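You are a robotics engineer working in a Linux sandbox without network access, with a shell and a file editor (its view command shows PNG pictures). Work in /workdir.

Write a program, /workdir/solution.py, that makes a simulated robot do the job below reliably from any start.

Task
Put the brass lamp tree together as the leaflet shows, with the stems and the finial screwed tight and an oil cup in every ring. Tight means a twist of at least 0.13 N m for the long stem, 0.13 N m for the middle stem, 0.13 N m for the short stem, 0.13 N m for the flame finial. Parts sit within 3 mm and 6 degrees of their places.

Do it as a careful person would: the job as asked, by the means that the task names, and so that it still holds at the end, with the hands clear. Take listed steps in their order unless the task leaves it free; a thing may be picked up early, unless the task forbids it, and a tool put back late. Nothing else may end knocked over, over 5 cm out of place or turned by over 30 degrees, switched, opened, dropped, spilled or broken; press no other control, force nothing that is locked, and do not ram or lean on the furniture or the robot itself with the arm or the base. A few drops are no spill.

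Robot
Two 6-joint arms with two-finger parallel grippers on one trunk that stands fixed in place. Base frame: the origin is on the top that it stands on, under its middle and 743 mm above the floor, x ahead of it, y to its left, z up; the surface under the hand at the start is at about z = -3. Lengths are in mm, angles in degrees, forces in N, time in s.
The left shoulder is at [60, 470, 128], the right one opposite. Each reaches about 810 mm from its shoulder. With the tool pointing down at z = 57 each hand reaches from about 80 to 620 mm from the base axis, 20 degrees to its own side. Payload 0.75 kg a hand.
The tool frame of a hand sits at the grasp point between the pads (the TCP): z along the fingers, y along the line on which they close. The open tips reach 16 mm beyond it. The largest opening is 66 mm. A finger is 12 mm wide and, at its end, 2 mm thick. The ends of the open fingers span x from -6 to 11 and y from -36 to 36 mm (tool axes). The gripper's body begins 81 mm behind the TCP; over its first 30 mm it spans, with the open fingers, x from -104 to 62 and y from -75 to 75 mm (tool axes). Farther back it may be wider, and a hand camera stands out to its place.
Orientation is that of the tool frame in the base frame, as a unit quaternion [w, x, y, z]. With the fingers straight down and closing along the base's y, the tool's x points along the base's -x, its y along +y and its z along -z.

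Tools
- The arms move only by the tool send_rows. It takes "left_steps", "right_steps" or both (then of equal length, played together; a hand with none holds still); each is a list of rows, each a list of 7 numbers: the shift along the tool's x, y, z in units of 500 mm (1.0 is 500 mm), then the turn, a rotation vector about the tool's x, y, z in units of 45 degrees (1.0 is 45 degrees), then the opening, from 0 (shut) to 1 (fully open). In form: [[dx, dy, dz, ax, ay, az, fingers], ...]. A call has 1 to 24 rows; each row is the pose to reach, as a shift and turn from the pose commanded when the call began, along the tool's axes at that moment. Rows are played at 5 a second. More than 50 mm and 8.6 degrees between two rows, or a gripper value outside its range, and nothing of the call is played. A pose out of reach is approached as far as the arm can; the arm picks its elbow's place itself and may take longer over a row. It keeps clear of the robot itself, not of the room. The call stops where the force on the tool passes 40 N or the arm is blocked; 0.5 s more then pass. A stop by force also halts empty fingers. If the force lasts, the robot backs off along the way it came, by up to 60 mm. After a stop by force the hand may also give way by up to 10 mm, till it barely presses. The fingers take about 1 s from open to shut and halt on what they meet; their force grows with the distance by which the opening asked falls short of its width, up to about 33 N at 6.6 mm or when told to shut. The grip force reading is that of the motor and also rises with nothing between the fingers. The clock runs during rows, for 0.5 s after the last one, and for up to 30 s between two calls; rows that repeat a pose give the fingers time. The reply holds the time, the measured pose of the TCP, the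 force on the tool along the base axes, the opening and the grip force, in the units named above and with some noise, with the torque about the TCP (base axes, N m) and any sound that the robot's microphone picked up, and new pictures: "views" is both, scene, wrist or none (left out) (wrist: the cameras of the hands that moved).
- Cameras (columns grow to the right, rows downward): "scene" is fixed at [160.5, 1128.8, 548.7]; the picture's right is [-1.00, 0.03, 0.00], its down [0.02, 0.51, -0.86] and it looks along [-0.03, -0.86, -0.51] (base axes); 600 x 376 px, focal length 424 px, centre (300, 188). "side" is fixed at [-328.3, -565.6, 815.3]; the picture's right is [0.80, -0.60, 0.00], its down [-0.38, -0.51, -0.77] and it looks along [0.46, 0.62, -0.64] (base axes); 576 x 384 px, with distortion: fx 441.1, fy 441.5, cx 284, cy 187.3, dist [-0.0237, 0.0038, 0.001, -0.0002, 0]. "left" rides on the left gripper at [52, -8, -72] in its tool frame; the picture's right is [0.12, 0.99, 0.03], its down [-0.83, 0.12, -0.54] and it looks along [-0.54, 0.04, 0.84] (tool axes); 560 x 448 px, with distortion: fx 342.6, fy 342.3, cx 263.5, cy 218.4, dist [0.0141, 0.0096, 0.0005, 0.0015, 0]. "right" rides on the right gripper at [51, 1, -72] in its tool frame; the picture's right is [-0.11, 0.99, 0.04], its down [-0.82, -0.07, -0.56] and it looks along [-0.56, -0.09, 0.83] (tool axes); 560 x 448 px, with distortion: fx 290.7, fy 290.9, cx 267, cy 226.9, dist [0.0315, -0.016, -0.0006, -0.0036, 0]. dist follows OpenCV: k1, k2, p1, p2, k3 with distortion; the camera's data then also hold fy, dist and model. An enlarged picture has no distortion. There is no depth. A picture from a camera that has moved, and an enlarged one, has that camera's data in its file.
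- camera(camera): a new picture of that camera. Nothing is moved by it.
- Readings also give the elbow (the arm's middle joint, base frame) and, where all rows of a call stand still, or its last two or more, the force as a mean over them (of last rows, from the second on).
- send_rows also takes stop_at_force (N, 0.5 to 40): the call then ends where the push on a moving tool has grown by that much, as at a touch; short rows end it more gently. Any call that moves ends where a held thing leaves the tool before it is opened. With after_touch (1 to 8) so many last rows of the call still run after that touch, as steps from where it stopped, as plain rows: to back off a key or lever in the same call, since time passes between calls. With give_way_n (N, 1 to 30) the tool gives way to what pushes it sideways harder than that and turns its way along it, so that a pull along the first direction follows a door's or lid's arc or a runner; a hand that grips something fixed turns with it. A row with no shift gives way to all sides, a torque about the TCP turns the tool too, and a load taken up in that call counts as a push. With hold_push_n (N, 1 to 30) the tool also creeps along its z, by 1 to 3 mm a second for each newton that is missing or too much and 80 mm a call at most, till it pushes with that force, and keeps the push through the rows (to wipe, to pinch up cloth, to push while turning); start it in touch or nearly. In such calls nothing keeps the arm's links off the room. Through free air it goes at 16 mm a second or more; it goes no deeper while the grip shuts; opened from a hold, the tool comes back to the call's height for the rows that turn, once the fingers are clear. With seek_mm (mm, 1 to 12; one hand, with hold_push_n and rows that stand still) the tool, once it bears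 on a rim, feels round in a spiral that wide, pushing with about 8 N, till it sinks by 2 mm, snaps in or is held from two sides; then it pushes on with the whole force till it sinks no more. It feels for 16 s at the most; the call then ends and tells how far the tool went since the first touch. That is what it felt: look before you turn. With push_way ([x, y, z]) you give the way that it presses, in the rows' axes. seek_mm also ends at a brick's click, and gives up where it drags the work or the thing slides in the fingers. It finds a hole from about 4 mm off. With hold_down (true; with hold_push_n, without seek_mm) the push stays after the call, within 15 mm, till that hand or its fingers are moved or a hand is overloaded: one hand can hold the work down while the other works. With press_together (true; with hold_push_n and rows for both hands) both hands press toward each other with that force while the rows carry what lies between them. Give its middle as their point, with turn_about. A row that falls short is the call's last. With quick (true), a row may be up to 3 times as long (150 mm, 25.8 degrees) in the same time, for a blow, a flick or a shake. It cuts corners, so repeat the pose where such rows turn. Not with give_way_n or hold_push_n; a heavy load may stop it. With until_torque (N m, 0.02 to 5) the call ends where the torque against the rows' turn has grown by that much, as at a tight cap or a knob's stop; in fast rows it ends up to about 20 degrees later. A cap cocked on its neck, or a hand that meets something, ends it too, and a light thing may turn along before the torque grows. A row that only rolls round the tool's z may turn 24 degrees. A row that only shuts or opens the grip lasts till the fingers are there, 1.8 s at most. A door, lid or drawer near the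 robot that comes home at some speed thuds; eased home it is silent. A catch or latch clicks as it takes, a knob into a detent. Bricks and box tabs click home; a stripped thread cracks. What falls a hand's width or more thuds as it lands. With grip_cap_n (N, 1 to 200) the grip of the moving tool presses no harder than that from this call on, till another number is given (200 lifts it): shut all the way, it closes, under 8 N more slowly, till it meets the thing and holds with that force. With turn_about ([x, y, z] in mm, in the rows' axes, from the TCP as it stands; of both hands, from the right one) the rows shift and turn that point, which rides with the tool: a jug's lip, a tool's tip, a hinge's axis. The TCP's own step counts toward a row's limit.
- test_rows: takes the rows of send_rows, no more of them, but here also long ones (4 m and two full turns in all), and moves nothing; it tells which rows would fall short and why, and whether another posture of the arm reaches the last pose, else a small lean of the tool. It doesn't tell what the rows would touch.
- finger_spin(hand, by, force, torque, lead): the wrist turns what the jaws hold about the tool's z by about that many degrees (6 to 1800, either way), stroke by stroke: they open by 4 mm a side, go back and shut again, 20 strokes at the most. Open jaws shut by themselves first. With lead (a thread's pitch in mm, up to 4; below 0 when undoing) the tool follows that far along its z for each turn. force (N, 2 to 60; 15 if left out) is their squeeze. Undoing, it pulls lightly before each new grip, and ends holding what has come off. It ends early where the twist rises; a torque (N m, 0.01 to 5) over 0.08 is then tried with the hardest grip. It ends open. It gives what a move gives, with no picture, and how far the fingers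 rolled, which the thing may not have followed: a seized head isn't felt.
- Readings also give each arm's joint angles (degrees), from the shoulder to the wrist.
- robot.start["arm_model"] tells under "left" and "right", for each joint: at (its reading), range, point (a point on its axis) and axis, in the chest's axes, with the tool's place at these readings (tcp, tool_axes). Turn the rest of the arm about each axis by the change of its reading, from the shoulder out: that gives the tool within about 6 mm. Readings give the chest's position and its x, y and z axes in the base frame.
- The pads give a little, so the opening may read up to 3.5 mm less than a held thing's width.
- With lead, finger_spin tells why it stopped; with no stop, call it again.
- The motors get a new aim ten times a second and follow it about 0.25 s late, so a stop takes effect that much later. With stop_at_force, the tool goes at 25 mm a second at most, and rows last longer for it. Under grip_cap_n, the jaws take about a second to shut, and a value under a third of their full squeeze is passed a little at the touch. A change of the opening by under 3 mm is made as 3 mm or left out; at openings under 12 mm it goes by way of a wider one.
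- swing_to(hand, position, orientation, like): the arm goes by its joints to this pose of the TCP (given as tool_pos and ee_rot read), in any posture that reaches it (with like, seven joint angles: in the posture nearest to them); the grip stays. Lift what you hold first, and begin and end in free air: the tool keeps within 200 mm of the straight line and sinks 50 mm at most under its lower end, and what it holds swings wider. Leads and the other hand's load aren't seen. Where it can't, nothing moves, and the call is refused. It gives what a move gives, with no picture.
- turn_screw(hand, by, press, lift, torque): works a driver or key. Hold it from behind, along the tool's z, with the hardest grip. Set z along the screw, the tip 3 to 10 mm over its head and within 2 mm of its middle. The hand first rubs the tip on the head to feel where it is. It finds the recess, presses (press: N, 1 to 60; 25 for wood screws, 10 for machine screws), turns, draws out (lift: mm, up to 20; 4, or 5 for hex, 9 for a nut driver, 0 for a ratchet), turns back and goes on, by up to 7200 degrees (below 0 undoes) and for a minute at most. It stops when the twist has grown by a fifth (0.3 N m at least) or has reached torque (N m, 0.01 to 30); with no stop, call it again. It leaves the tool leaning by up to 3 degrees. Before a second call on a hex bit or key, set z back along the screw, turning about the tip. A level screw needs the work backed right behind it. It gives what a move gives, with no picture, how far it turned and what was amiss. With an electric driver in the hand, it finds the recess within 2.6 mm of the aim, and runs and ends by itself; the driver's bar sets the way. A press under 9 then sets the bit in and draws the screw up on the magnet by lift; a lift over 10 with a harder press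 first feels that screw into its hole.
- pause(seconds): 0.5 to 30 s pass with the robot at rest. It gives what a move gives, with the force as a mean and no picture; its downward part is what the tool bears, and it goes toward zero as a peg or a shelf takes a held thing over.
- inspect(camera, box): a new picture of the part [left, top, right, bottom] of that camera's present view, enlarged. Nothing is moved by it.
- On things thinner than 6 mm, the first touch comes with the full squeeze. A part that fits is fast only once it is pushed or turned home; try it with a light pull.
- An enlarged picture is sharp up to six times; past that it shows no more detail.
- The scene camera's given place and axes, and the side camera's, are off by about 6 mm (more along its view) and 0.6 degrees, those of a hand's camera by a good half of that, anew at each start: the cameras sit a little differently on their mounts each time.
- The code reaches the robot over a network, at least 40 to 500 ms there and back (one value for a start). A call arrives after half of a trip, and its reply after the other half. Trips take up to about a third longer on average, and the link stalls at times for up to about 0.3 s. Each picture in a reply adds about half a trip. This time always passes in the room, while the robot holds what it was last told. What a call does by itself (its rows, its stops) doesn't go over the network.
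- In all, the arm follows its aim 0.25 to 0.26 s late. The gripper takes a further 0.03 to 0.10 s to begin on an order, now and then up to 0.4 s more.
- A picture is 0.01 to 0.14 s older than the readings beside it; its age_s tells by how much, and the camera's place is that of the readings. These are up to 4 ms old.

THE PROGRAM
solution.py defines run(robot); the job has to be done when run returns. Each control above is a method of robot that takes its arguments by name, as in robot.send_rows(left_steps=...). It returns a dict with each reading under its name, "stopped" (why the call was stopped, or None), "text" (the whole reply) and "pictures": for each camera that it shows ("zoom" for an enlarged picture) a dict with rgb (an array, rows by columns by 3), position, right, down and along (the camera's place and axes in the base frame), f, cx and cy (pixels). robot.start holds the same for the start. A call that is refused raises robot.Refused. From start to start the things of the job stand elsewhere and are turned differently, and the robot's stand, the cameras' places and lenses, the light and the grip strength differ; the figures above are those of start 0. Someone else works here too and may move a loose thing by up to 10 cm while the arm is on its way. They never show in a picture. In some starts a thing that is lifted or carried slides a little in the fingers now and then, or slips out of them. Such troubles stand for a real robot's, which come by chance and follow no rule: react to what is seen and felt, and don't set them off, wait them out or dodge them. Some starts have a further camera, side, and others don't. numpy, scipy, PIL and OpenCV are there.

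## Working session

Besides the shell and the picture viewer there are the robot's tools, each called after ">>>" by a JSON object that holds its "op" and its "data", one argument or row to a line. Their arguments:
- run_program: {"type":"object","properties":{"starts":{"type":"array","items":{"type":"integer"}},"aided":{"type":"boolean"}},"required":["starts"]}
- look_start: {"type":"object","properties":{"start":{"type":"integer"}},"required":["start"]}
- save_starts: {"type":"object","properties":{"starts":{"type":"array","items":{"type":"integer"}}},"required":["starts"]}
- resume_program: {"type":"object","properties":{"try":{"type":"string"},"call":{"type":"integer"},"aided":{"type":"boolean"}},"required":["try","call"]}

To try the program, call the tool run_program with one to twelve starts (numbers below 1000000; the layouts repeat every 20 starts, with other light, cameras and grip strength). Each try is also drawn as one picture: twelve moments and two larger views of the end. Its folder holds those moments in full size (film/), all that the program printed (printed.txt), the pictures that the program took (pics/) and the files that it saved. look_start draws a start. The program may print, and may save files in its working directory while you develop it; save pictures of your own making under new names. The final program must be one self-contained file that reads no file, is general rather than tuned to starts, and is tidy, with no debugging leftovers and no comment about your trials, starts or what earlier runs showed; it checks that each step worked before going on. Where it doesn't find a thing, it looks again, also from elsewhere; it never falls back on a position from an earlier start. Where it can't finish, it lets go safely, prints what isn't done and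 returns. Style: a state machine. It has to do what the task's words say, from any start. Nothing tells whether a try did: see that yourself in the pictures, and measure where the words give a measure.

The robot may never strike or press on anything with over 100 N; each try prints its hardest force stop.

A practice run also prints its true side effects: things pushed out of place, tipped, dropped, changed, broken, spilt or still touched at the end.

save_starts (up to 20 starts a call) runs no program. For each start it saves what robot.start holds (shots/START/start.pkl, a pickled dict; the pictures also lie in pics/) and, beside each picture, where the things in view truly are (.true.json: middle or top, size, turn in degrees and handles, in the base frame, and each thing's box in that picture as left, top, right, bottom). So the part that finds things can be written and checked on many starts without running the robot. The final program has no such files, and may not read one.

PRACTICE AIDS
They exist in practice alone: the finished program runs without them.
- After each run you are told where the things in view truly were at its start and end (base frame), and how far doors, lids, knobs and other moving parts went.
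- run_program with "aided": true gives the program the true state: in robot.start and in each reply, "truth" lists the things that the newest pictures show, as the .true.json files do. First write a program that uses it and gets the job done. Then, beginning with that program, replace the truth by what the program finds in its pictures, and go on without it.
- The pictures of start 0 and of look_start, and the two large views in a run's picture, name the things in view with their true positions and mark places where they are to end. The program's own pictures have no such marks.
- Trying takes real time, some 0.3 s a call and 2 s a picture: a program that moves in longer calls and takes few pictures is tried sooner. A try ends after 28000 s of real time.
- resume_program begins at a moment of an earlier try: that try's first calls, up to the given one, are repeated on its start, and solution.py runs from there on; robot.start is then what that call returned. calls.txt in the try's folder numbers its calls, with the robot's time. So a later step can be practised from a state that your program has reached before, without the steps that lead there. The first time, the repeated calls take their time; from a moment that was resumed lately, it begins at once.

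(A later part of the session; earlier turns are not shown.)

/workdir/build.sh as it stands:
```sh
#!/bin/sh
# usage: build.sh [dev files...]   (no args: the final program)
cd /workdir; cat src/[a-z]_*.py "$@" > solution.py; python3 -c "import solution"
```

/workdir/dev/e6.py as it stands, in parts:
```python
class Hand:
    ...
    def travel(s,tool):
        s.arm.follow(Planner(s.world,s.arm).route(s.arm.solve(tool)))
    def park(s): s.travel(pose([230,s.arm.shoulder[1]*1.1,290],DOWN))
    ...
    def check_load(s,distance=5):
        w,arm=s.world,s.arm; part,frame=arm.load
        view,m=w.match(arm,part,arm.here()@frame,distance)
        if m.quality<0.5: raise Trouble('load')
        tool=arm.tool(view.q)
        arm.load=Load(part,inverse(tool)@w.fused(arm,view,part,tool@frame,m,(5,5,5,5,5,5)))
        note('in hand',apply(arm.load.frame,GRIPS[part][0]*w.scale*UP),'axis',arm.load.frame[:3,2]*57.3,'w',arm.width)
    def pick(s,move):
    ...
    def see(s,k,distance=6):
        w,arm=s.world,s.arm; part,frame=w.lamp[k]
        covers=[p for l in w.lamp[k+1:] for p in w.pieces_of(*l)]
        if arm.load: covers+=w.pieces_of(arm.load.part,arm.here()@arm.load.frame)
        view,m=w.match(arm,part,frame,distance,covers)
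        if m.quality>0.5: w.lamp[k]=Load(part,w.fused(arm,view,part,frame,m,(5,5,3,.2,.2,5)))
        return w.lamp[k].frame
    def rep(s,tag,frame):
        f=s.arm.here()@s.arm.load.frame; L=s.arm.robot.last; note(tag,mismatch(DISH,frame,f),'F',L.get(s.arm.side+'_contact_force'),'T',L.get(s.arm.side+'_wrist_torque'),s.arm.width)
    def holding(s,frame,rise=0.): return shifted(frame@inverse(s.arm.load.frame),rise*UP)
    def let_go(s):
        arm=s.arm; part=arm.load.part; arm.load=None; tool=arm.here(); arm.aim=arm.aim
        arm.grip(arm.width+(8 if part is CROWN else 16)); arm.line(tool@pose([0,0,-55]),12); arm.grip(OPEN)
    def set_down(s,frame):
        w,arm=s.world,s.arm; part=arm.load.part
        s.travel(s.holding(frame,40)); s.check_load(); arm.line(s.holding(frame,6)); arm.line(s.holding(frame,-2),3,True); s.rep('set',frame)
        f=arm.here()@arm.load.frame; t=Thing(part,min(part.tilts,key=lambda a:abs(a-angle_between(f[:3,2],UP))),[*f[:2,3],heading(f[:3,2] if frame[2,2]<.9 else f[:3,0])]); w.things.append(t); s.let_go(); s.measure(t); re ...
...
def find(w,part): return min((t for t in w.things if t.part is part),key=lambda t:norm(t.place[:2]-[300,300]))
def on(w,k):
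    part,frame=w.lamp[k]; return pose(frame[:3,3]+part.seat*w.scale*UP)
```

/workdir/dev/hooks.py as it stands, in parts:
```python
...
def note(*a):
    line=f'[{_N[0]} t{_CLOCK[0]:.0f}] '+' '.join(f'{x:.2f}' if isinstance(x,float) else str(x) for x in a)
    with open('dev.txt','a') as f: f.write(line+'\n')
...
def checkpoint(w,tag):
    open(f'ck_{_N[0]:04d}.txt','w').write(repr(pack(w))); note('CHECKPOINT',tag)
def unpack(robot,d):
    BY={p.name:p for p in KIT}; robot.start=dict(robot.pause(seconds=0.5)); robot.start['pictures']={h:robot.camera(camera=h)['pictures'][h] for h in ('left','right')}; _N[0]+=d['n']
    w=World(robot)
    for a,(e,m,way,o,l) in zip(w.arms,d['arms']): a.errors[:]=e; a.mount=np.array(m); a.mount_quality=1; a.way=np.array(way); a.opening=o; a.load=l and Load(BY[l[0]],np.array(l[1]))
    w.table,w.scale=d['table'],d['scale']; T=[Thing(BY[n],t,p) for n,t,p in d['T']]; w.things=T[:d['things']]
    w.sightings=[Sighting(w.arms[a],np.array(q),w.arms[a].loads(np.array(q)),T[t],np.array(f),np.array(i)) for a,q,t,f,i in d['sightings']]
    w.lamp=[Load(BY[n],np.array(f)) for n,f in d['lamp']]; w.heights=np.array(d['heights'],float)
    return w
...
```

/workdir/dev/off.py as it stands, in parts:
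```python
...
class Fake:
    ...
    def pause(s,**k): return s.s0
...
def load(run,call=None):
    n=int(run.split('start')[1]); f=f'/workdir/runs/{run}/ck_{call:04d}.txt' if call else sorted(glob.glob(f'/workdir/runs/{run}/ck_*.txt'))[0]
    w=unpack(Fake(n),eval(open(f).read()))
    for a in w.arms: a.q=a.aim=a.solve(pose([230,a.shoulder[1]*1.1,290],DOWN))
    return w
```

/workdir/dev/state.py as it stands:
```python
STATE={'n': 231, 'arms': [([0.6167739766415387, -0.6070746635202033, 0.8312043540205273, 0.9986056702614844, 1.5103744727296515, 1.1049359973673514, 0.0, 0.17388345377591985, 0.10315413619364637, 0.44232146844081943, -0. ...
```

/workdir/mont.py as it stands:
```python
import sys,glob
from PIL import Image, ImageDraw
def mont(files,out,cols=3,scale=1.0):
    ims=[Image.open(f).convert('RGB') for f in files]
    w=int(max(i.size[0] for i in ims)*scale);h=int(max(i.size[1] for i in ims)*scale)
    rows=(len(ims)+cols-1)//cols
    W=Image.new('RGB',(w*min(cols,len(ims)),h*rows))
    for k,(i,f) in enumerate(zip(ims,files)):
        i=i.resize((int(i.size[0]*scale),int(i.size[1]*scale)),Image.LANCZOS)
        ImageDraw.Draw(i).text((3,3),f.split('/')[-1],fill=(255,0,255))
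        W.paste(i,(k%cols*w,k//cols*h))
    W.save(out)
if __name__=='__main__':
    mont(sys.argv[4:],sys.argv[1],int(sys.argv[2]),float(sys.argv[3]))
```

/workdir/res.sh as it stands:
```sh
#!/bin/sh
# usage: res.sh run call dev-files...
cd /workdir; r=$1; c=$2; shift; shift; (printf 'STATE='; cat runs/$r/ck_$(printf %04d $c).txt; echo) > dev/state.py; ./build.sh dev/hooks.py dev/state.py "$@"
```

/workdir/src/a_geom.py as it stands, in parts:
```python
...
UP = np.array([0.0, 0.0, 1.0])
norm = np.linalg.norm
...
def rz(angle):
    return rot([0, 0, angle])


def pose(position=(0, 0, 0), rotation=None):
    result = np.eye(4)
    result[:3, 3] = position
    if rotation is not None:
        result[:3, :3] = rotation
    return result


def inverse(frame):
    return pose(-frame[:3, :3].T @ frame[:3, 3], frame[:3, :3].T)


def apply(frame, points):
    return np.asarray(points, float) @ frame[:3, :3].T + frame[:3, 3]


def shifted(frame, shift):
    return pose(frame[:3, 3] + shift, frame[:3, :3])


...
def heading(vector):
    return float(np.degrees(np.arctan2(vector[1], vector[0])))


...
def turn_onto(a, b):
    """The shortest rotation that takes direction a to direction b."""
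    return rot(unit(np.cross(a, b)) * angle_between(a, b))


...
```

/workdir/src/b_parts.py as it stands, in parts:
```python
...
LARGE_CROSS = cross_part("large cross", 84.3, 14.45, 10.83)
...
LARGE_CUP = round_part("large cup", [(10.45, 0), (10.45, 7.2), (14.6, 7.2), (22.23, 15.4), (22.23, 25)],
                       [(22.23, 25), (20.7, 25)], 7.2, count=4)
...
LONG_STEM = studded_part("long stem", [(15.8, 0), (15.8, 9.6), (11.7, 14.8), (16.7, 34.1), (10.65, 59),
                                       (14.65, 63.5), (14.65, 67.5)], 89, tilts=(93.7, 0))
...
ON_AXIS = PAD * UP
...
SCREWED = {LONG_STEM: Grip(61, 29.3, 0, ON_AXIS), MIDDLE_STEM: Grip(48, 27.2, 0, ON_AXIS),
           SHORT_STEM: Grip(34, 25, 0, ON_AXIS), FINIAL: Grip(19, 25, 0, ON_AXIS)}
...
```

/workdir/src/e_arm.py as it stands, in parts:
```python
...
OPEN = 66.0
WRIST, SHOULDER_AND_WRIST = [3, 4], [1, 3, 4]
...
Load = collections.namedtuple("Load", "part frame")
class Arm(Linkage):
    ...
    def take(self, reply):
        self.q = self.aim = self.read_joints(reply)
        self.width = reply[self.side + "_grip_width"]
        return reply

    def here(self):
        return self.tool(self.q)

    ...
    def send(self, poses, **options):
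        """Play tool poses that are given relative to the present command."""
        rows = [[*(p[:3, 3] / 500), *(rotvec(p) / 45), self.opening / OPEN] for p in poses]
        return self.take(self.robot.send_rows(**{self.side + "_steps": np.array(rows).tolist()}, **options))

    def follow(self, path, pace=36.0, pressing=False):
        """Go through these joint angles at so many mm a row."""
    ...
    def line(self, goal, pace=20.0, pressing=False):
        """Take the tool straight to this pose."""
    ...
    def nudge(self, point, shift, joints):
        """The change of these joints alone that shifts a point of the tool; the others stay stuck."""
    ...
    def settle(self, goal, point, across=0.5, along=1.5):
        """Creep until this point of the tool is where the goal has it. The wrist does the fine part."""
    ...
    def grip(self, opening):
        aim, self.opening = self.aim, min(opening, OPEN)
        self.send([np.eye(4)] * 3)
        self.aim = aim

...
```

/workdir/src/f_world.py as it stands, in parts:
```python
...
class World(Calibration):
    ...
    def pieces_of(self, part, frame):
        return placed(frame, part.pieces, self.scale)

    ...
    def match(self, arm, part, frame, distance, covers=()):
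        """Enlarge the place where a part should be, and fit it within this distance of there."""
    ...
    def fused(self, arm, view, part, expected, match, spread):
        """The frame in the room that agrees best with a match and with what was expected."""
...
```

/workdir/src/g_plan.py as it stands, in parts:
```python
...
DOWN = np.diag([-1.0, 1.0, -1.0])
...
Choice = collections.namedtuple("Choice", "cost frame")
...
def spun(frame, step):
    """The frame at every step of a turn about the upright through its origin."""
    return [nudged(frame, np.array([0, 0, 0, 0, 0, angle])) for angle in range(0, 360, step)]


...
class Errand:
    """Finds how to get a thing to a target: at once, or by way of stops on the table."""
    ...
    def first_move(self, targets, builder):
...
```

```bash
cd /workdir && grep -v "  move" runs/013_start5/dev.txt | cut -c1-560; ls runs/013_start5/pics | grep png
```

```text
[234 t392] q [-61.1  12.7  88.4   0.7  76.4  33.1]
[238 t402] match left long stem 0.89 at [273.  110.5 102.1] off [ 0.1  0.8 -0.4  0.2  0.   0. ]
[238 t402] in hand [-0.9 -0.7 36.9] axis [  0.7   1.2 -57.3] w 28.90
[239 t402] match left drip dish 0.95 at [269.5 109.   33.8] off [-1.5  0.4  0.6 -1.3  0.8  0. ]
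[240 t402] match left collar 0.99 at [270.8 108.7  47.7] off [-3.   1.9 -1.6 -0.4  1.6  0. ]
[241 t406] above [-0.   0.1 14.   0.2 -0.3  0. ] F [0.5, -2.0, -0.6] T [0.1, 0.03, 0.09] 28.90
[243 t408] down [-0.  -0.1 12.5  0.3 -0.3  0. ] F [-3.0, 4.1, -2.6] T [0.11, -0.01, 0.03] 28.90
[244 t410] down [-0.3  0.3  9.2  0.7  0.  -0. ] F [-4.7, 7.8, -3.6] T [0.09, 0.02, 0.05] 28.90
[245 t412] down [-0.1 -1.4  5.8  0.7  0.2 -0. ] F [-2.6, 4.0, -2.9] T [-0.09, -0.09, 0.08] 28.90
[247 t415] turn [ 0.8 -1.   4.8  0.1 -0.   0. ] F [-4.8, 7.0, -2.1] T [-0.04, -0.2, 0.15] 28.90
[248 t417] turn [ 0.2 -1.7  4.9 -0.7  0.4  0. ] F [-2.9, 5.5, -1.8] T [0.14, 0.11, 0.19] 28.90
[249 t420] turn [-0.8 -1.6  4.8 -0.9  1.2  0. ] F [-1.1, 2.4, 3.0] T [0.14, -0.12, 0.2] 28.90
[250 t422] turn [-1.5 -1.   4.9 -0.6  2.   0. ] F [-3.9, 4.7, 0.1] T [0.37, -0.16, 0.15] 28.90
[251 t424] turn [-1.3 -0.1  4.4  0.1  2.5 -0. ] F [-3.0, 6.2, -1.3] T [0.14, -0.2, 0.17] 28.90
[252 t427] turn [-1.7  0.6  4.5  0.7  2.7 -0. ] F [-2.5, 4.0, 0.5] T [0.38, 0.09, 0.13] 28.90
[253 t429] turn [-0.6  1.   4.5  1.4  2.1 -0. ] F [-2.1, 5.5, -2.1] T [0.41, 0.1, 0.17] 28.90
[254 t431] turn [ 0.7  0.7  4.4  1.6  1.  -0. ] F [-0.1, 1.5, 1.6] T [0.42, -0.07, 0.17] 28.90
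[256 t431] match left long stem 0.87 at [268.7 110.3  68. ] off [-0.2 -1.6 -1.4 -1.6 -0.3  0. ]
[256 t431] in hand [-0.2 -0.1 37.9] axis [ -0.6   0.  -57.3] w 28.90
[256 t431] CHECKPOINT started
[257 t482] TEXT finger_spin fingers rolled: 3.0 | strokes: 3 | stopped: the arm has no room for the strokes
[257 t482] spun [ 2.  -2.4 -6.1  0.8  0.8 -0. ] F [-0.3, 3.3, 1.4] T [-0.18, 0.06, -0.09] 26.60
[257 t482] the arm has no room for the strokes [-60.3  15.5  88.   -1.4  76.1 175.2]
[257 t482] END real 68.00 cpu 0.94
276_left.png
277_right.png
281_zoom.png
282_zoom.png
283_zoom.png
286_zoom.png
290_zoom.png
300_zoom.png
301_zoom.png
```

```bash
cd /workdir && cat > dev/e10.py <<'E'
def main(robot):
    w=unpack(robot,STATE); L,R=[Hand(w,a) for a in w.arms]; arm=L.arm; T=on(w,2)
    for stroke in range(3):
        arm.grip(38); arm.follow([np.append(arm.q[:5],-165)]); L.check_load(); arm.grip(0); L.rep('regripped',T); out=[]
        for k in range(16):
            r=arm.send([pose(rotation=rz(a)) for a in (5,10,15,20)],until_torque=0.25); out.append('%.0f:%.2f'%(arm.q[5],r['left_wrist_torque'][2]))
            if r['stopped']: break
        note(*out); L.rep('turned',T)
        if r['stopped']: break
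    L.check_load(); L.rep('end',T); arm.grip(45)
E
./res.sh 013_start5 256 dev/e6.py dev/e10.py
```

```text
(no output)
```

>>> {"op": "resume_program", "data": {
  "try": "013_start5",
  "call": 256
}}

```text
start 5: the program ran to its end; ended at 562 s after 70 calls; force stops 0; side effects: lt long stem is still touched; picture: runs/014_start5/film.png
truly, at the start (base frame, mm): lamp foot middle [272.0, 103.0, 37.0], turned -103.0 degrees; drip dish middle [252.0, 267.0, 6.0], turned -171.0 degrees; lamp collar middle [365.0, 54.0, 6.0], turned -11.0 degrees; large lamp cross middle [297.0, 447.0, 4.0], turned -12.0 degrees; large oil cup middle [310.0, -243.0, 12.0], turned -4.0 degrees; large oil cup middle [391.0, 652.0, 12.0], turned 80.0 degrees; large oil cup middle [106.0, -307.0, 12.0], turned -3.0 degrees; large oil cup middle [414.0, 214.0, 12.0], turned -10.0 degrees; small lamp cross middle [163.0, -77.0, 4.0], turned -96.0 degrees; small oil cup middle [304.0, -46.0, 12.0], turned 73.0 degrees; small oil cup middle [372.0, -201.0, 12.0], turned 103.0 degrees; small oil cup middle [-36.0, -79.0, 12.0], turned -48.0 degrees; small oil cup middle [105.0, -181.0, 12.0], turned -34.0 degrees; crown dish middle [167.0, -361.0, 4.0], turned -177.0 degrees; long stem middle [387.0, -115.0, 15.0], turned -25.0 degrees; middle stem middle [79.0, 68.0, 13.0], turned -116.0 degrees
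truly, at the end (base frame, mm): lamp foot middle [270.0, 102.0, 37.0], turned -104.0 degrees; drip dish middle [269.0, 103.0, 42.0], turned 175.0 degrees; lamp collar middle [270.0, 103.0, 57.0], turned -21.0 degrees; large lamp cross middle [297.0, 447.0, 4.0], turned -12.0 degrees; large oil cup middle [310.0, -243.0, 12.0], turned -4.0 degrees; large oil cup middle [391.0, 652.0, 12.0], turned 80.0 degrees; large oil cup middle [106.0, -307.0, 12.0], turned -3.0 degrees; large oil cup middle [414.0, 214.0, 12.0], turned -10.0 degrees; small lamp cross middle [163.0, -77.0, 4.0], turned -96.0 degrees; small oil cup middle [304.0, -46.0, 12.0], turned 73.0 degrees; small oil cup middle [372.0, -201.0, 12.0], turned 103.0 degrees; small oil cup middle [-36.0, -79.0, 12.0], turned -48.0 degrees; small oil cup middle [105.0, -181.0, 12.0], turned -34.0 degrees; crown dish middle [167.0, -361.0, 4.0], turned -177.0 degrees; long stem middle [270.0, 102.0, 110.0], turned -130.0 degrees; middle stem middle [79.0, 68.0, 13.0], turned -116.0 degrees
```

```bash
cd /workdir && grep -v "  move" runs/014_start5/dev.txt | cut -c1-560
```

```text
[264 t448] match left long stem 0.91 at [265.5 102.3  69.9] off [ 2.9  6.1 -2.7  1.5 -0.9 -0. ]
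[264 t448] in hand [-4.5 -3.9 40.2] axis [  0.6   1.3 -57.3] w 37.70
[265 t450] regripped [ 4.1 -1.1  6.   0.2  0.1 -0. ] F [-0.1, 2.1, -0.9] T [-0.12, -0.21, -0.07] 28.50
[281 t476] -146:0.15 -126:0.19 -106:0.24 -85:0.20 -66:0.24 -46:0.18 -26:0.21 -6:0.18 14:0.15 35:0.17 55:0.13 74:0.13 94:0.13 114:0.14 134:0.17 155:0.18
[281 t476] turned [ 2.3  1.1  4.9  0.8  0.9 -0. ] F [-1.1, 5.1, -0.4] T [0.18, -0.39, 0.18] 28.50
[286 t490] match left long stem 0.90 at [266.2 111.9  68.3] off [ 2.4 -4.  -2.1 -0.5 -0.   0. ]
[286 t490] in hand [-0.4 -5.7 41.9] axis [  0.1   1.2 -57.3] w 38.90
[287 t493] regripped [ 5.3 -0.   5.1  0.2  0.3 -0. ] F [4.7, 0.4, 0.6] T [-0.14, -0.41, -0.15] 28.90
[303 t519] -145:0.19 -125:0.19 -105:0.19 -85:0.14 -65:0.12 -45:0.18 -25:0.20 -5:0.13 15:0.15 35:0.15 55:0.13 75:0.14 95:0.16 115:0.16 135:0.18 155:0.17
[303 t519] turned [ 1.7  3.2  4.6  1.   0.9 -0. ] F [8.0, -8.9, 1.2] T [0.27, -0.11, 0.17] 28.90
[307 t532] match left long stem 0.93 at [268.9 106.9  67.6] off [-1.3  1.  -1.5  0.1  0.4  0. ]
[307 t532] in hand [-1.4 -5.3 43.4] axis [  0.3   0.9 -57.3] w 38.50
[308 t534] regripped [ 4.3  0.2  4.8  0.4  0.3 -0. ] F [10.0, -7.1, -0.2] T [-0.14, -0.49, -0.15] 28.90
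[324 t560] -145:0.11 -125:0.15 -105:0.17 -85:0.15 -65:0.17 -45:0.18 -25:0.16 -5:0.23 15:0.18 35:0.15 55:0.16 75:0.14 95:0.11 115:0.13 135:0.13 155:0.14
[324 t560] turned [ 0.4  2.2  3.9  0.6  0.7 -0. ] F [7.1, -5.8, 0.3] T [0.27, -0.18, 0.14] 28.90
[325 t560] match left long stem 0.78 at [268.4 112.9  65.3] off [-1.7 -5.6 -1.1 -1.  -0.8  0. ]
[325 t560] in hand [-0.1 -0.3 44.6] axis [ -0.9   0.6 -57.3] w 28.90
[325 t560] end [-1.  -3.2  2.8 -0.4 -0.   0. ] F None T None 28.90
[326 t562] END real 142.96 cpu 1.10
```

```bash
cd /workdir && grep "  move" runs/013_start5/dev.txt runs/014_start5/dev.txt | cut -d: -f2 | cut -c1-200; sed -n 259,265p runs/014_start5/calls.txt
```

```text
[235 t394]   move l 2 [270.4 109.3 172.9] err [-0.3  0.1 -2.2] dq [ 0.02 -0.01  0.43 -0.1  -0.45 -0.04] F [0.8, -1.9, -8.1] w 28.90
[237 t402]   move l 1 [270.1 109.4 170.8] err [-0.2 -0.7  1.8] dq [-0.06  0.02 -0.37 -0.02  0.29  0.11] F [0.0, 0.2, -4.7] w 28.90
[241 t406]   move l 2 [268.1 109.1 148.4] err [-0.4 -0.1 -0. ] dq [-0.21 -0.01  0.02  0.34 -0.   -0.62] F [0.5, -2.0, -0.6] w 28.90
[243 t408]   move l 1 [268.  108.7 145.4] err [-0.3 -0.   1.5] dq [-0.09 -0.27  0.08  0.1  -0.1   0.3 ] F [-3.0, 4.1, -2.6] w 28.90
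[244 t410]   move l 1 [268.2 108.3 142.4] err [-0.3  0.2  1.2] dq [-0.02 -0.14 -0.03 -0.01  0.13  0.39] F [-4.7, 7.8, -3.6] w 28.90
[245 t412]   move l 1 [268.4 108.  139.4] err [-0.1 -1.1  0.8] dq [-0.02 -0.07 -0.07 -0.16 -0.17  0.28] F [-2.6, 4.0, -2.9] w 28.90
[247 t415]   move l 1 [268.4 108.  139.1] err [0.2 0.1 0.2] dq [ 0.11 -0.04  0.02 -0.15 -0.04  0.45] F [-4.8, 7.0, -2.1] w 28.90
[248 t417]   move l 1 [268.4 107.9 138.8] err [-0.1  0.5  0.5] dq [ 0.13 -0.02 -0.06 -0.22  0.23  0.23] F [-2.9, 5.5, -1.8] w 28.90
[249 t420]   move l 1 [268.4 107.9 138.5] err [-0.2  1.3  0.8] dq [ 0.11 -0.04 -0.08 -0.1   0.46 -0.06] F [-1.1, 2.4, 3.0] w 28.90
[250 t422]   move l 1 [268.4 107.9 138.2] err [0.3 1.8 1.1] dq [ 0.1  -0.06 -0.12  0.12  0.58  0.08] F [-3.9, 4.7, 0.1] w 28.90
[251 t424]   move l 1 [268.5 107.8 137.9] err [1.2 1.9 0.9] dq [ 0.13 -0.01 -0.15  0.32  0.48 -0.05] F [-3.0, 6.2, -1.3] w 28.90
[252 t427]   move l 1 [268.5 107.8 137.5] err [1.5 1.7 1.2] dq [ 0.31 -0.1  -0.09 -0.03  0.33  0.43] F [-2.5, 4.0, 0.5] w 28.90
[253 t429]   move l 1 [268.5 107.8 137.2] err [1.9 1.1 1.6] dq [ 0.3  -0.13 -0.13  0.    0.18  0.11] F [-2.1, 5.5, -2.1] w 28.90
[254 t431]   move l 1 [268.5 107.7 136.9] err [1.8 0.4 1.8] dq [ 0.18 -0.1  -0.22  0.13  0.12  0.09] F [-0.1, 1.5, 1.6] w 28.90
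[263 t448]   move l 1 [268.8 107.3 139. ] err [-1.3 -3.9  2.7] dq [-0.17 -0.03 -0.48 -0.56 -0.14  0.44] F [1.1, 1.0, 0.5] w 37.70
[285 t490]   move l 1 [268.  104.6 140.5] err [-3.1  1.9  2. ] dq [-0.21 -0.61  0.48 -0.06  0.22  0.84] F [4.0, -3.3, -1.4] w 38.90
[306 t532]   move l 1 [263.  107.2 141.9] err [ 1.4 -1.8  1.6] dq [-0.03 -0.08 -0.21  0.16 -0.38  0.71] F [9.2, -10.7, 0.7] w 38.50
259 434.0 s camera
260 435.7 s send_rows
261 439.9 s send_rows
262 444.1 s send_rows
263 448.2 s send_rows
264 448.5 s inspect
265 450.3 s send_rows
```

```bash
cd /workdir && cat >> dev/e6.py <<'E'
def rewind(H,roll=-165):
    arm=H.arm; w=H.world; part=arm.load.part; g=SCREWED[part]; frame=arm.here()@arm.load.frame
    arm.grip(g.width+14); d=roll-arm.q[5]; aim=arm.aim
    arm.send([pose(rotation=rz(a)) for a in np.linspace(0,d/2,9)[1:]]); arm.send([pose(rotation=rz(a)) for a in np.linspace(0,d/2,9)[1:]])
    arm.load=Load(part,inverse(arm.here())@frame); H.check_load(); frame=arm.here()@arm.load.frame; t=arm.here()
    goal=pose(apply(frame,g.height*w.scale*UP),turn_onto(t[:3,2],-UP)@t[:3,:3])@pose(-ON_AXIS)
    arm.line(goal,4); arm.settle(goal,ON_AXIS,.6,1.5); arm.load=Load(part,inverse(arm.here())@frame); arm.grip(0)
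E
cat > dev/e10.py <<'E'
def main(robot):
    w=unpack(robot,STATE); L,R=[Hand(w,a) for a in w.arms]; arm=L.arm; T=on(w,2)
    for stroke in range(3):
        rewind(L); L.rep('regripped',T)
        for k in range(2): r=arm.send([pose(rotation=rz(a)) for a in np.linspace(0,160,11)[1:]],until_torque=0.2); L.rep('turned',T)
    rewind(L); L.rep('regripped',T); checkpoint(w,'nearly')
    for stroke in range(2):
        out=[]
        for k in range(16):
            r=arm.send([pose(rotation=rz(a)) for a in (5,10,15,20)],until_torque=0.3); out.append('%.0f:%.2f'%(arm.q[5],r['left_wrist_torque'][2]))
            if r['stopped']: break
        note(*out); L.rep('turned',T)
        if r['stopped']: break
        rewind(L); L.rep('regripped',T)
    arm.grip(45)
E
./res.sh 013_start5 256 dev/e6.py dev/e10.py
```

```text
(no output)
```

>>> {"op": "resume_program", "data": {
  "try": "013_start5",
  "call": 256
}}

```text
start 5: the program ran to its end; ended at 550 s after 65 calls; force stops 0; side effects: the hand isn't clear of lt long stem; picture: runs/015_start5/film.png
truly, at the start (base frame, mm): lamp foot middle [272.0, 103.0, 37.0], turned -103.0 degrees; drip dish middle [252.0, 267.0, 6.0], turned -171.0 degrees; lamp collar middle [365.0, 54.0, 6.0], turned -11.0 degrees; large lamp cross middle [297.0, 447.0, 4.0], turned -12.0 degrees; large oil cup middle [310.0, -243.0, 12.0], turned -4.0 degrees; large oil cup middle [391.0, 652.0, 12.0], turned 80.0 degrees; large oil cup middle [106.0, -307.0, 12.0], turned -3.0 degrees; large oil cup middle [414.0, 214.0, 12.0], turned -10.0 degrees; small lamp cross middle [163.0, -77.0, 4.0], turned -96.0 degrees; small oil cup middle [304.0, -46.0, 12.0], turned 73.0 degrees; small oil cup middle [372.0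, -201.0, 12.0], turned 103.0 degrees; small oil cup middle [-36.0, -79.0, 12.0], turned -48.0 degrees; small oil cup middle [105.0, -181.0, 12.0], turned -34.0 degrees; crown dish middle [167.0, -361.0, 4.0], turned -177.0 degrees; long stem middle [387.0, -115.0, 15.0], turned -25.0 degrees; middle stem middle [79.0, 68.0, 13.0], turned -116.0 degrees
truly, at the end (base frame, mm): lamp foot middle [270.0, 105.0, 36.0], turned -104.0 degrees; drip dish middle [270.0, 105.0, 41.0], turned 176.0 degrees; lamp collar middle [270.0, 105.0, 56.0], turned -20.0 degrees; large lamp cross middle [297.0, 447.0, 4.0], turned -12.0 degrees; large oil cup middle [310.0, -243.0, 12.0], turned -4.0 degrees; large oil cup middle [391.0, 652.0, 12.0], turned 80.0 degrees; large oil cup middle [106.0, -307.0, 12.0], turned -3.0 degrees; large oil cup middle [414.0, 214.0, 12.0], turned -10.0 degrees; small lamp cross middle [163.0, -77.0, 4.0], turned -96.0 degrees; small oil cup middle [304.0, -46.0, 12.0], turned 73.0 degrees; small oil cup middle [372.0, -201.0, 12.0], turned 103.0 degrees; small oil cup middle [-36.0, -79.0, 12.0], turned -48.0 degrees; small oil cup middle [105.0, -181.0, 12.0], turned -34.0 degrees; crown dish middle [167.0, -361.0, 4.0], turned -177.0 degrees; long stem middle [270.0, 105.0, 108.0], turned -153.0 degrees; middle stem middle [79.0, 68.0, 13.0], turned -116.0 degrees
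```

```bash
cd /workdir && grep -v -E "  move|match" runs/015_start5/dev.txt | cut -c1-360
```

```text
[263 t440] in hand [-2.3 -0.4 38.4] axis [  0.3   0.7 -57.3] w 42.90
[268 t450] regripped [ 0.6 -0.5  6.   0.5  0.7 -0. ] F [-1.1, 2.1, 1.3] T [0.0, -0.12, -0.01] 28.90
[269 t454] turned [ 1.7 -2.2  5.3  0.3 -0.5  0. ] F [1.4, -2.5, -0.5] T [0.23, -0.03, 0.17] 28.90
[270 t457] turned [-0.  -0.7  4.8  0.3  0.7 -0. ] F [-1.1, 0.9, 0.7] T [-0.08, -0.06, 0.2] 28.90
[274 t463] in hand [ 2.  -0.8 38.6] axis [ -0.4  -0.3 -57.3] w 42.90
[283 t478] regripped [ 0.5 -2.6  4.8  0.   0.5 -0. ] F [-0.4, 0.3, 0.3] T [0.03, -0.01, 0.02] 28.90
[284 t483] turned [ 1.5 -0.3  4.   0.6 -0.3  0. ] F [0.0, 2.0, 4.1] T [0.27, -0.08, 0.2] 28.90
[285 t486] turned [ 0.8 -2.8  3.6 -0.3  0.5  0. ] F [-0.4, -2.1, 0.8] T [0.15, -0.12, 0.15] 28.90
[289 t492] in hand [-0.3  0.6 37.8] axis [  0.3  -0.5 -57.3] w 43.70
[292 t498] regripped [ 1.2 -3.6  3.5 -0.2  0.5  0. ] F [-1.5, 1.6, -0.2] T [-0.11, -0.22, -0.02] 28.90
[293 t502] turned [ 0.2  0.5  3.1  0.6 -0.1  0. ] F [-0.7, 0.0, -0.4] T [0.12, 0.05, 0.2] 28.90
[294 t505] turned [ 2.4 -3.3  2.5 -0.5  0.3  0. ] F [-3.2, 2.4, -0.3] T [0.14, -0.05, 0.16] 28.90
[298 t511] in hand [-0.2  0.6 38.8] axis [  0.3  -0.4 -57.3] w 42.90
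[305 t523] regripped [ 0.2 -1.2  2.2  0.4  0.6 -0. ] F [1.9, -3.8, 0.9] T [-0.08, -0.23, 0.01] 28.90
[305 t523] CHECKPOINT nearly
[320 t548] TEXT send_rows stopped in row 1 (left hand): the held thing left the tool; the commanded pose is now the measured one
[320 t548] -146:0.21 -126:0.17 -106:0.40 -86:0.34 -67:0.68 -46:0.54 -27:0.57 -7:0.65 14:0.61 34:0.49 54:0.35 74:0.40 94:0.33 114:0.22 115:-0.07
[320 t548] turned [20.4  0.3  5.  -0.8 -1.8  0. ] F [-2.0, 3.3, -2.7] T [-0.19, -0.03, -0.07] 0.00
[321 t550] END real 104.63 cpu 1.00
```

```bash
cd /workdir
cat > dev/e10.py <<'E'
def main(robot):
    w=unpack(robot,STATE); L,R=[Hand(w,a) for a in w.arms]; arm=L.arm; T=on(w,2)
    def creep(d,n):
        out=[]
        for k in range(n):
            r=arm.send([pose(rotation=rz(d))]); out.append('%.1f:%.2f'%(arm.q[5],r['left_wrist_torque'][2]))
        note(*out)
    for k in range(2):
        r=arm.take(robot.finger_spin(hand='left',by=200,lead=1.5,torque=0.18)); L.rep('spun',T); note(r['stopped'],arm.q)
    rewind(L,0); creep(-1.5,10); creep(-5,3); creep(3,18); creep(-1.5,8); creep(-10,3)
    for k in range(3):
        r=arm.send([pose(rotation=rz(a)) for a in np.arange(1,25)*3.],until_torque=0.2); L.rep('slow',T); note(arm.q[5])
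        r=arm.take(robot.pause(seconds=.5)); L.rep('pause',T)
    L.check_load(); arm.grip(45); arm.line(shifted(arm.here(),60*UP)); w.lamp.append(Load(LONG_STEM,T)); arm.load=None; arm.grip(OPEN); L.see(3); L.see(1); checkpoint(w,'stem on')
E
./res.sh 015_start5 305 dev/e6.py dev/e10.py
```

```text
(no output)
```

>>> {"op": "resume_program", "data": {
  "try": "015_start5",
  "call": 305
}}

```text
start 5: the program ran to its end; ended at 633 s after 69 calls; force stops 0; side effects: none; picture: runs/016_start5/film.png
truly, at the start (base frame, mm): lamp foot middle [272.0, 103.0, 37.0], turned -103.0 degrees; drip dish middle [252.0, 267.0, 6.0], turned -171.0 degrees; lamp collar middle [365.0, 54.0, 6.0], turned -11.0 degrees; large lamp cross middle [297.0, 447.0, 4.0], turned -12.0 degrees; large oil cup middle [310.0, -243.0, 12.0], turned -4.0 degrees; large oil cup middle [391.0, 652.0, 12.0], turned 80.0 degrees; large oil cup middle [106.0, -307.0, 12.0], turned -3.0 degrees; large oil cup middle [414.0, 214.0, 12.0], turned -10.0 degrees; small lamp cross middle [163.0, -77.0, 4.0], turned -96.0 degrees; small oil cup middle [304.0, -46.0, 12.0], turned 73.0 degrees; small oil cup middle [372.0, -201.0, 12.0], turned 103.0 degrees; small oil cup middle [-36.0, -79.0, 12.0], turned -48.0 degrees; small oil cup middle [105.0, -181.0, 12.0], turned -34.0 degrees; crown dish middle [167.0, -361.0, 4.0], turned -177.0 degrees; long stem middle [387.0, -115.0, 15.0], turned -25.0 degrees; middle stem middle [79.0, 68.0, 13.0], turned -116.0 degrees
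truly, at the end (base frame, mm): lamp foot middle [271.0, 103.0, 36.0], turned -104.0 degrees; drip dish middle [271.0, 103.0, 41.0], turned 176.0 degrees; lamp collar middle [272.0, 103.0, 56.0], turned -20.0 degrees; large lamp cross middle [297.0, 447.0, 4.0], turned -12.0 degrees; large oil cup middle [310.0, -243.0, 12.0], turned -4.0 degrees; large oil cup middle [391.0, 652.0, 12.0], turned 80.0 degrees; large oil cup middle [106.0, -307.0, 12.0], turned -3.0 degrees; large oil cup middle [414.0, 214.0, 12.0], turned -10.0 degrees; small lamp cross middle [163.0, -77.0, 4.0], turned -96.0 degrees; small oil cup middle [304.0, -46.0, 12.0], turned 73.0 degrees; small oil cup middle [372.0, -201.0, 12.0], turned 103.0 degrees; small oil cup middle [-36.0, -79.0, 12.0], turned -48.0 degrees; small oil cup middle [105.0, -181.0, 12.0], turned -34.0 degrees; crown dish middle [167.0, -361.0, 4.0], turned -177.0 degrees; long stem middle [271.0, 103.0, 108.0], turned -153.0 degrees; middle stem middle [79.0, 68.0, 13.0], turned -116.0 degrees
```

```bash
cd /workdir && grep -v -E "  move" runs/016_start5/dev.txt | cut -c1-360
```

```text
[309 t541] TEXT finger_spin fingers rolled: 59.0 | strokes: 2 | stopped: the twist at the wrist rose to the torque asked for
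[309 t541] spun [ 1.8 -1.3  2.2  0.9 -0.3  0. ] F [3.2, -5.5, 1.8] T [0.13, 0.0, -0.18] 45.10
[309 t541] the twist at the wrist rose to the torque asked for [-60.7  13.7  89.3  -0.6  75.1 -77.6]
[310 t557] TEXT finger_spin fingers rolled: 63.0 | strokes: 2 | stopped: the twist at the wrist rose to the torque asked for
[310 t557] spun [ 1.1  0.5  1.9  0.5 -0.4  0. ] F [-4.8, 7.1, -3.1] T [-0.08, -0.01, 0.15] 45.10
[310 t557] the twist at the wrist rose to the torque asked for [-60.6  13.5  89.6  -0.8  75.4  11.4]
[314 t563] match left long stem 0.86 at [269.2 111.1  63.3] off [-0.4 -2.  -0.4 -0.7  0.4 -0. ]
[314 t563] in hand [ 0.3 -1.6 38.8] axis [  0.4   0.6 -57.3] w 42.20
[330 t583] -0.4:-0.29 -1.4:-0.37 -3.2:-0.52 -4.2:-0.55 -5.6:-0.63 -7.1:-0.65 -8.5:-0.70 -10.2:-0.57 -11.4:-0.55 -13.2:-0.54
[333 t586] -18.5:-0.50 -23.7:-0.33 -28.1:-0.56
[351 t604] -27.7:0.51 -24.8:0.68 -22.4:0.71 -19.0:0.60 -15.7:0.49 -12.6:0.43 -9.9:0.41 -6.8:0.38 -3.8:0.57 -1.1:0.63 2.4:0.57 5.0:0.48 8.1:0.49 11.1:0.44 14.3:0.35 17.5:0.40 20.4:0.55 23.0:0.63
[359 t611] 23.5:-0.08 22.6:-0.40 21.2:-0.52 19.0:-0.22 17.3:-0.21 15.8:-0.18 14.5:-0.24 12.9:-0.14
[362 t615] 3.2:-0.24 -7.3:-0.19 -17.3:-0.17
[363 t618] TEXT send_rows stopped in row 7 (left hand): the torque grew by the amount asked; the commanded pose is now the measured one
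[363 t618] slow [-0.  -1.2  1.5 -0.1  0.2  0. ] F [-0.7, 3.2, 0.4] T [-0.21, 0.07, -0.3] 28.90
[363 t618] -0.76
[364 t619] pause [-0.  -1.2  1.5 -0.1  0.2  0. ] F [-1.7, 2.7, 0.1] T [-0.23, -0.13, -0.16] 28.90
[365 t622] TEXT send_rows stopped in row 6 (left hand): the torque grew by the amount asked; the commanded pose is now the measured one
[365 t622] slow [-0.3 -0.9  1.6 -0.1  0.4  0. ] F [4.7, -4.7, 2.7] T [0.19, 0.08, -0.39] 28.90
[365 t622] 11.94
[366 t623] pause [-0.3 -1.   1.5 -0.1  0.4  0. ] F [3.5, -4.5, 2.5] T [0.18, 0.03, -0.29] 28.90
[367 t625] TEXT send_rows stopped in row 3 (left hand): the torque grew by the amount asked; the commanded pose is now the measured one
[367 t625] slow [-0.1 -0.8  1.5 -0.1  0.3  0. ] F [-1.1, 2.9, -0.4] T [-0.16, 0.0, -0.44] 28.90
[367 t625] 14.49
[368 t626] pause [-0.3 -0.7  1.4 -0.   0.4  0. ] F [-1.7, 2.6, 0.0] T [-0.16, -0.18, -0.37] 28.90
[369 t626] match left long stem 0.85 at [267.8 109.9  62.8] off [ 0.5 -0.6 -0.  -0.2 -0.4  0. ]
[369 t626] in hand [-1.3 -0.1 36.3] axis [  0.9  -0.1 -57.3] w 28.90
[373 t632] match left long stem 0.88 at [268.  110.6  61.4] off [ 0.9 -1.4  1.4 -0.1  0.2  0. ]
[374 t632] match left drip dish 0.96 at [268.  109.5  34.1] off [ 0.8 -0.1 -0.4  0.2 -0.7  0. ]
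[374 t632] CHECKPOINT stem on
[374 t632] END real 115.03 cpu 0.98
```

```bash
cd /workdir
cat >> dev/e6.py <<'E'
def seetilt(H,k):
    w,arm=H.world,H.arm; part,frame=w.lamp[k]
    covers=[p for l in w.lamp[k+1:] for p in w.pieces_of(*l)]
    if arm.load: covers+=w.pieces_of(arm.load.part,arm.here()@arm.load.frame)
    view,m=w.match(arm,part,frame,6,covers)
    if m.quality>0.5: w.lamp[k]=Load(part,w.fused(arm,view,part,frame,m,(5,5,3,3,3,5)))
    return w.lamp[k].frame
def push(H,d,T,tag='down'):
    arm=H.arm; arm.follow([arm.aim+arm.nudge(arm.load.frame[:3,3],np.asarray(d,float),SHOULDER_AND_WRIST)],2,True); H.rep(tag,T)
def bring(w,part,targets):
    while True:
        m=Errand(w,find(w,part)).first_move([Choice(0,f) for f in targets],w.arms[0]); H=Hand(w,m.arm); H.pick(m)
        if m.final: return H,m
        H.set_down(m.target); H.park()
E
cat > dev/e11.py <<'E'
def main(robot):
    w=unpack(robot,STATE); L,R=[Hand(w,a) for a in w.arms]; arm=L.arm
    L,m=bring(w,LARGE_CROSS,spun(on(w,3),15)); entry=21.5
    L.travel(L.holding(m.target,entry+20)); L.check_load(); L.see(3); T=pose(on(w,3)[:3,3],m.target[:3,:3]); tip=arm.load.frame[:3,3]
    g=L.holding(T,entry+3); arm.line(g,8); arm.settle(g,tip,.5,1.5); L.rep('above',T)
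    for k in range(3): push(L,-3*UP,T)
    arm.line(L.holding(T,-2),5,True); L.rep('seated',T); w.lamp.append(Load(LARGE_CROSS,T)); L.let_go(); f=seetilt(L,4)
    rings=[pose(apply(f,(r+10.5*UP-7.2*UP)*w.scale)) for r in LARGE_CROSS.rings]
    L,m=bring(w,LARGE_CUP,[x for r in rings for x in spun(r,20)]); k=np.argmin([norm(r[:3,3]-m.target[:3,3]) for r in rings])
    L.travel(L.holding(m.target,35)); L.check_load(); f=seetilt(L,4); T=pose(apply(f,(LARGE_CROSS.rings[k]+3.3*UP)*w.scale),m.target[:3,:3]); tip=arm.load.frame[:3,3]
    checkpoint(w,'cup above %d'%k)
    g=L.holding(T,10); arm.line(g,8); arm.settle(g,tip,.4,1.5); L.rep('above',T)
    for k in range(5): push(L,-3*UP,T)
    seetilt(L,4); L.check_load()
    w.lamp.append(Load(LARGE_CUP,T)); L.let_go(); seetilt(L,4); seetilt(L,5)
E
./res.sh 016_start5 374 dev/e6.py dev/e11.py
```

```text
(no output)
```

>>> {"op": "resume_program", "data": {
  "try": "016_start5",
  "call": 374
}}

```text
start 5: the program ran to its end; ended at 736 s after 63 calls; force stops 0; side effects: none; picture: runs/017_start5/film.png
truly, at the start (base frame, mm): lamp foot middle [272.0, 103.0, 37.0], turned -103.0 degrees; drip dish middle [252.0, 267.0, 6.0], turned -171.0 degrees; lamp collar middle [365.0, 54.0, 6.0], turned -11.0 degrees; large lamp cross middle [297.0, 447.0, 4.0], turned -12.0 degrees; large oil cup middle [310.0, -243.0, 12.0], turned -4.0 degrees; large oil cup middle [391.0, 652.0, 12.0], turned 80.0 degrees; large oil cup middle [106.0, -307.0, 12.0], turned -3.0 degrees; large oil cup middle [414.0, 214.0, 12.0], turned -10.0 degrees; small lamp cross middle [163.0, -77.0, 4.0], turned -96.0 degrees; small oil cup middle [304.0, -46.0, 12.0], turned 73.0 degrees; small oil cup middle [372.0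, -201.0, 12.0], turned 103.0 degrees; small oil cup middle [-36.0, -79.0, 12.0], turned -48.0 degrees; small oil cup middle [105.0, -181.0, 12.0], turned -34.0 degrees; crown dish middle [167.0, -361.0, 4.0], turned -177.0 degrees; long stem middle [387.0, -115.0, 15.0], turned -25.0 degrees; middle stem middle [79.0, 68.0, 13.0], turned -116.0 degrees
truly, at the end (base frame, mm): lamp foot middle [271.0, 103.0, 36.0], turned -104.0 degrees; drip dish middle [271.0, 103.0, 41.0], turned 176.0 degrees; lamp collar middle [271.0, 103.0, 56.0], turned -20.0 degrees; large lamp cross middle [271.0, 103.0, 137.0], turned 0.0 degrees; large oil cup middle [310.0, -243.0, 12.0], turned -4.0 degrees; large oil cup middle [391.0, 652.0, 12.0], turned 80.0 degrees; large oil cup middle [106.0, -307.0, 12.0], turned -3.0 degrees; large oil cup middle [356.0, 102.0, 148.0], turned -27.0 degrees; small lamp cross middle [163.0, -77.0, 4.0], turned -96.0 degrees; small oil cup middle [304.0, -46.0, 12.0], turned 73.0 degrees; small oil cup middle [372.0, -201.0, 12.0], turned 103.0 degrees; small oil cup middle [-36.0, -79.0, 12.0], turned -48.0 degrees; small oil cup middle [105.0, -181.0, 12.0], turned -34.0 degrees; crown dish middle [167.0, -361.0, 4.0], turned -177.0 degrees; long stem middle [271.0, 103.0, 108.0], turned -153.0 degrees; middle stem middle [79.0, 68.0, 13.0], turned -116.0 degrees
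```

```bash
cd /workdir && grep -v -E "  move" runs/017_start5/dev.txt | cut -c1-260; python3 mont.py /tmp/m.jpg 4 0.42 runs/017_start5/m0*.jpg
```

```text
[377 t634] PICK left large cross 5.20 lean 0.00 to [269.  109.2 130. ]
[379 t638] match left large cross 0.92 at [287.5 452.1  -2. ] off [-1.  -0.3 -0.8 -0.1 -0.1 -0. ]
[384 t648] gripped 29.20 26.80 tool err [0.1 0.1 0.9]
[386 t650] match left large cross 0.76 at [285.2 452.8  46.4] off [-0.6  0.3 -0.2 -0.2  1.1 -0.2]
[386 t650] in hand [ 3.8 -0.1 10.2] axis [ -0.3   1.  -57.3] w 29.20
[388 t655] match left large cross 0.83 at [268.7 108.9 172.3] off [ 0.2 -0.4 -0.5  0.1  0.1  0. ]
[388 t655] in hand [ 3.8 -0.1 10.2] axis [ -0.3   0.9 -57.3] w 29.20
[389 t655] match left long stem 0.91 at [269.  109.2  62.7] off [-0.2 -0.4  0.2  0.   0.2 -0. ]
[391 t660] above [-0.4  0.2 24.1 -0.   0.1  0. ] F [5.3, -8.8, -3.5] T [-0.14, -0.11, 0.11] 29.20
[392 t662] down [ 0.1 -0.1 22.3 -0.2 -0.   0. ] F [-2.3, 3.0, -2.5] T [-0.2, -0.01, 0.01] 29.20
[393 t664] down [ 0.2  0.6 18.8  0.4  0.2 -0. ] F [-3.9, 7.7, -4.4] T [-0.21, 0.01, -0.03] 29.20
[394 t666] down [ 0.1  0.6 17.   0.8  0.4 -0. ] F [-1.4, 3.6, -1.2] T [0.08, 0.1, -0.01] 29.20
[395 t668] seated [ 0.1  0.2  1.2 -0.6 -0.4  0. ] F [7.1, -10.5, 0.9] T [0.08, 0.11, -0.1] 29.20
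[399 t674] match left large cross 0.92 at [268.8 108.8 130.2] off [ 0.7 -0.   0.6  0.   0.2  0.2]
[399 t674] PICK left large cup 2.74 lean 0.00 to [353.5 109.1 133.8]
[401 t678] match left large cup 0.98 at [408.8 221.7  -2.1] off [-0.1 -0.4 -0.7 -0.1  0.3  0. ]
[411 t696] gripped 43.70 26.70 tool err [0.5 1.  0.3]
[413 t698] match left large cup 0.96 at [409.4 220.9  46.4] off [-0.9  0.9  0.7  0.5  0.6 -0. ]
[413 t698] in hand [4.1 0.  9.9] axis [ -0.6   0.  -57.3] w 43.70
[415 t701] match left large cup 0.96 at [352.5 108.9 169.7] off [ 0.3 -0.3 -0.6 -0.1  0.   0. ]
[415 t701] in hand [ 4.1  0.  10. ] axis [ -0.7   0.  -57.3] w 43.70
[416 t701] match left large cross 0.84 at [269.5 108.8 130.8] off [ 0.5 -0.6 -0.   0.1  0.1  0.4]
[416 t701] CHECKPOINT cup above 0
[425 t718] above [-0.6  0.1  9.1 -0.   0.1  0. ] F [-1.0, 0.6, -2.4] T [-0.17, -0.05, -0.06] 43.70
[426 t721] down [ 0.   1.2  5.9  0.4  0.  -0. ] F [-5.7, 7.1, -3.4] T [-0.14, -0.06, -0.1] 43.70
[427 t723] down [ 0.2  0.5  3.9  0.5  0.2 -0. ] F [-3.0, 3.1, -0.2] T [0.11, 0.03, 0.03] 43.70
[428 t724] down [ 0.2  1.   0.6  0.9  0.4 -0. ] F [-5.6, 8.3, -2.3] T [-0.11, -0.15, -0.05] 43.70
[429 t726] down [ 0.7  0.6 -0.8  0.9  0.4 -0. ] F [-4.0, 5.0, 0.7] T [-0.14, -0.01, -0.09] 43.70
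[430 t728] down [ 0.1  0.3 -5.2  1.5  1.2 -0. ] F [-6.8, 9.8, -2.5] T [-0.08, -0.12, -0.01] 43.70
[431 t728] match left large cross 0.00 at [269.9 108.2 130.8] off [0.3 1.1 3.2 1.6 0.3 1.3]
[432 t728] match left large cup 0.92 at [354.1 109.3 128.4] off [-0.3 -0.2 -0.2  0.  -0.1 -0. ]
[432 t728] in hand [4.1 0.  9.9] axis [ -0.7  -0.  -57.3] w 43.70
[436 t735] match left large cross 0.86 at [269.9 108.2 130.8] off [-2.1 -1.6 -5.9 -2.2 -0.4  0.3]
[437 t735] match left large cup 0.98 at [354.  109.  133.6] off [-0.8 -0.1  0.2  0.4  0.7 -0. ]
[437 t735] END real 78.23 cpu 1.86
```

View /tmp/m.jpg

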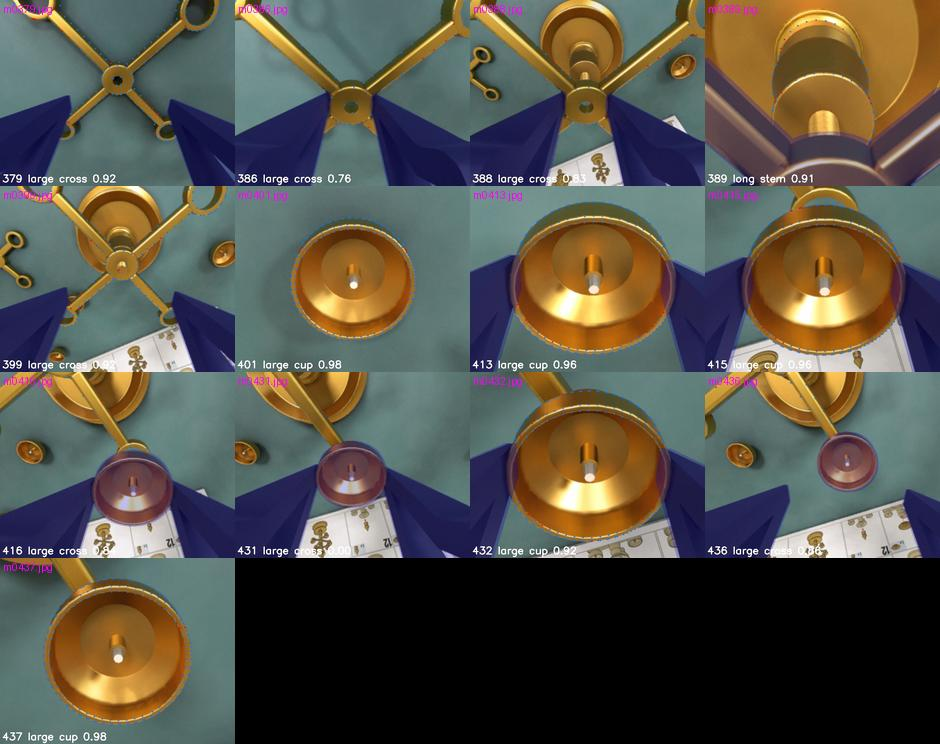

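```bash
cd /workdir && cat > dev/e11.py <<'E'
def main(robot):
    w=unpack(robot,STATE); L,R=[Hand(w,a) for a in w.arms]; arm=L.arm; tip=arm.load.frame[:3,3]
    t=arm.here(); L.travel(pose(t[:3,3],rz(180)@DOWN)); R0=(arm.here()@arm.load.frame)[:3,:3]; R0=turn_onto(R0[:,2],UP)@R0
    for off in [(0,0),(1.2,0),(-1.2,0),(0,1.2),(0,-1.2),(2.4,0),(-2.4,0),(0,2.4),(0,-2.4)]:
        part,f=w.lamp[4]; w.lamp[4]=Load(part,pose(f[:3,3],rz(heading(f[:3,0]))))
        L.check_load(); f=L.see(4); T=pose(apply(f,(LARGE_CROSS.rings[0]+3.3*UP)*w.scale),R0)
        g=shifted(L.holding(T,11),[*off,0]); arm.line(g,8); arm.settle(g,tip,.5,2); out=[]
        for k in range(8):
            out.append(str((arm.here()@arm.load.frame)[:3,3]-T[:3,3])); arm.follow([arm.aim+arm.nudge(tip,-3*UP,SHOULDER_AND_WRIST)],2,True)
        note('TRY',off,*out[:2],*out[3::2],(arm.here()@arm.load.frame)[:3,3]-T[:3,3],robot.last['left_contact_force'])
        arm.line(L.holding(T,35),6)
E
./res.sh 017_start5 416 dev/e6.py dev/e11.py
```

```text
(no output)
```

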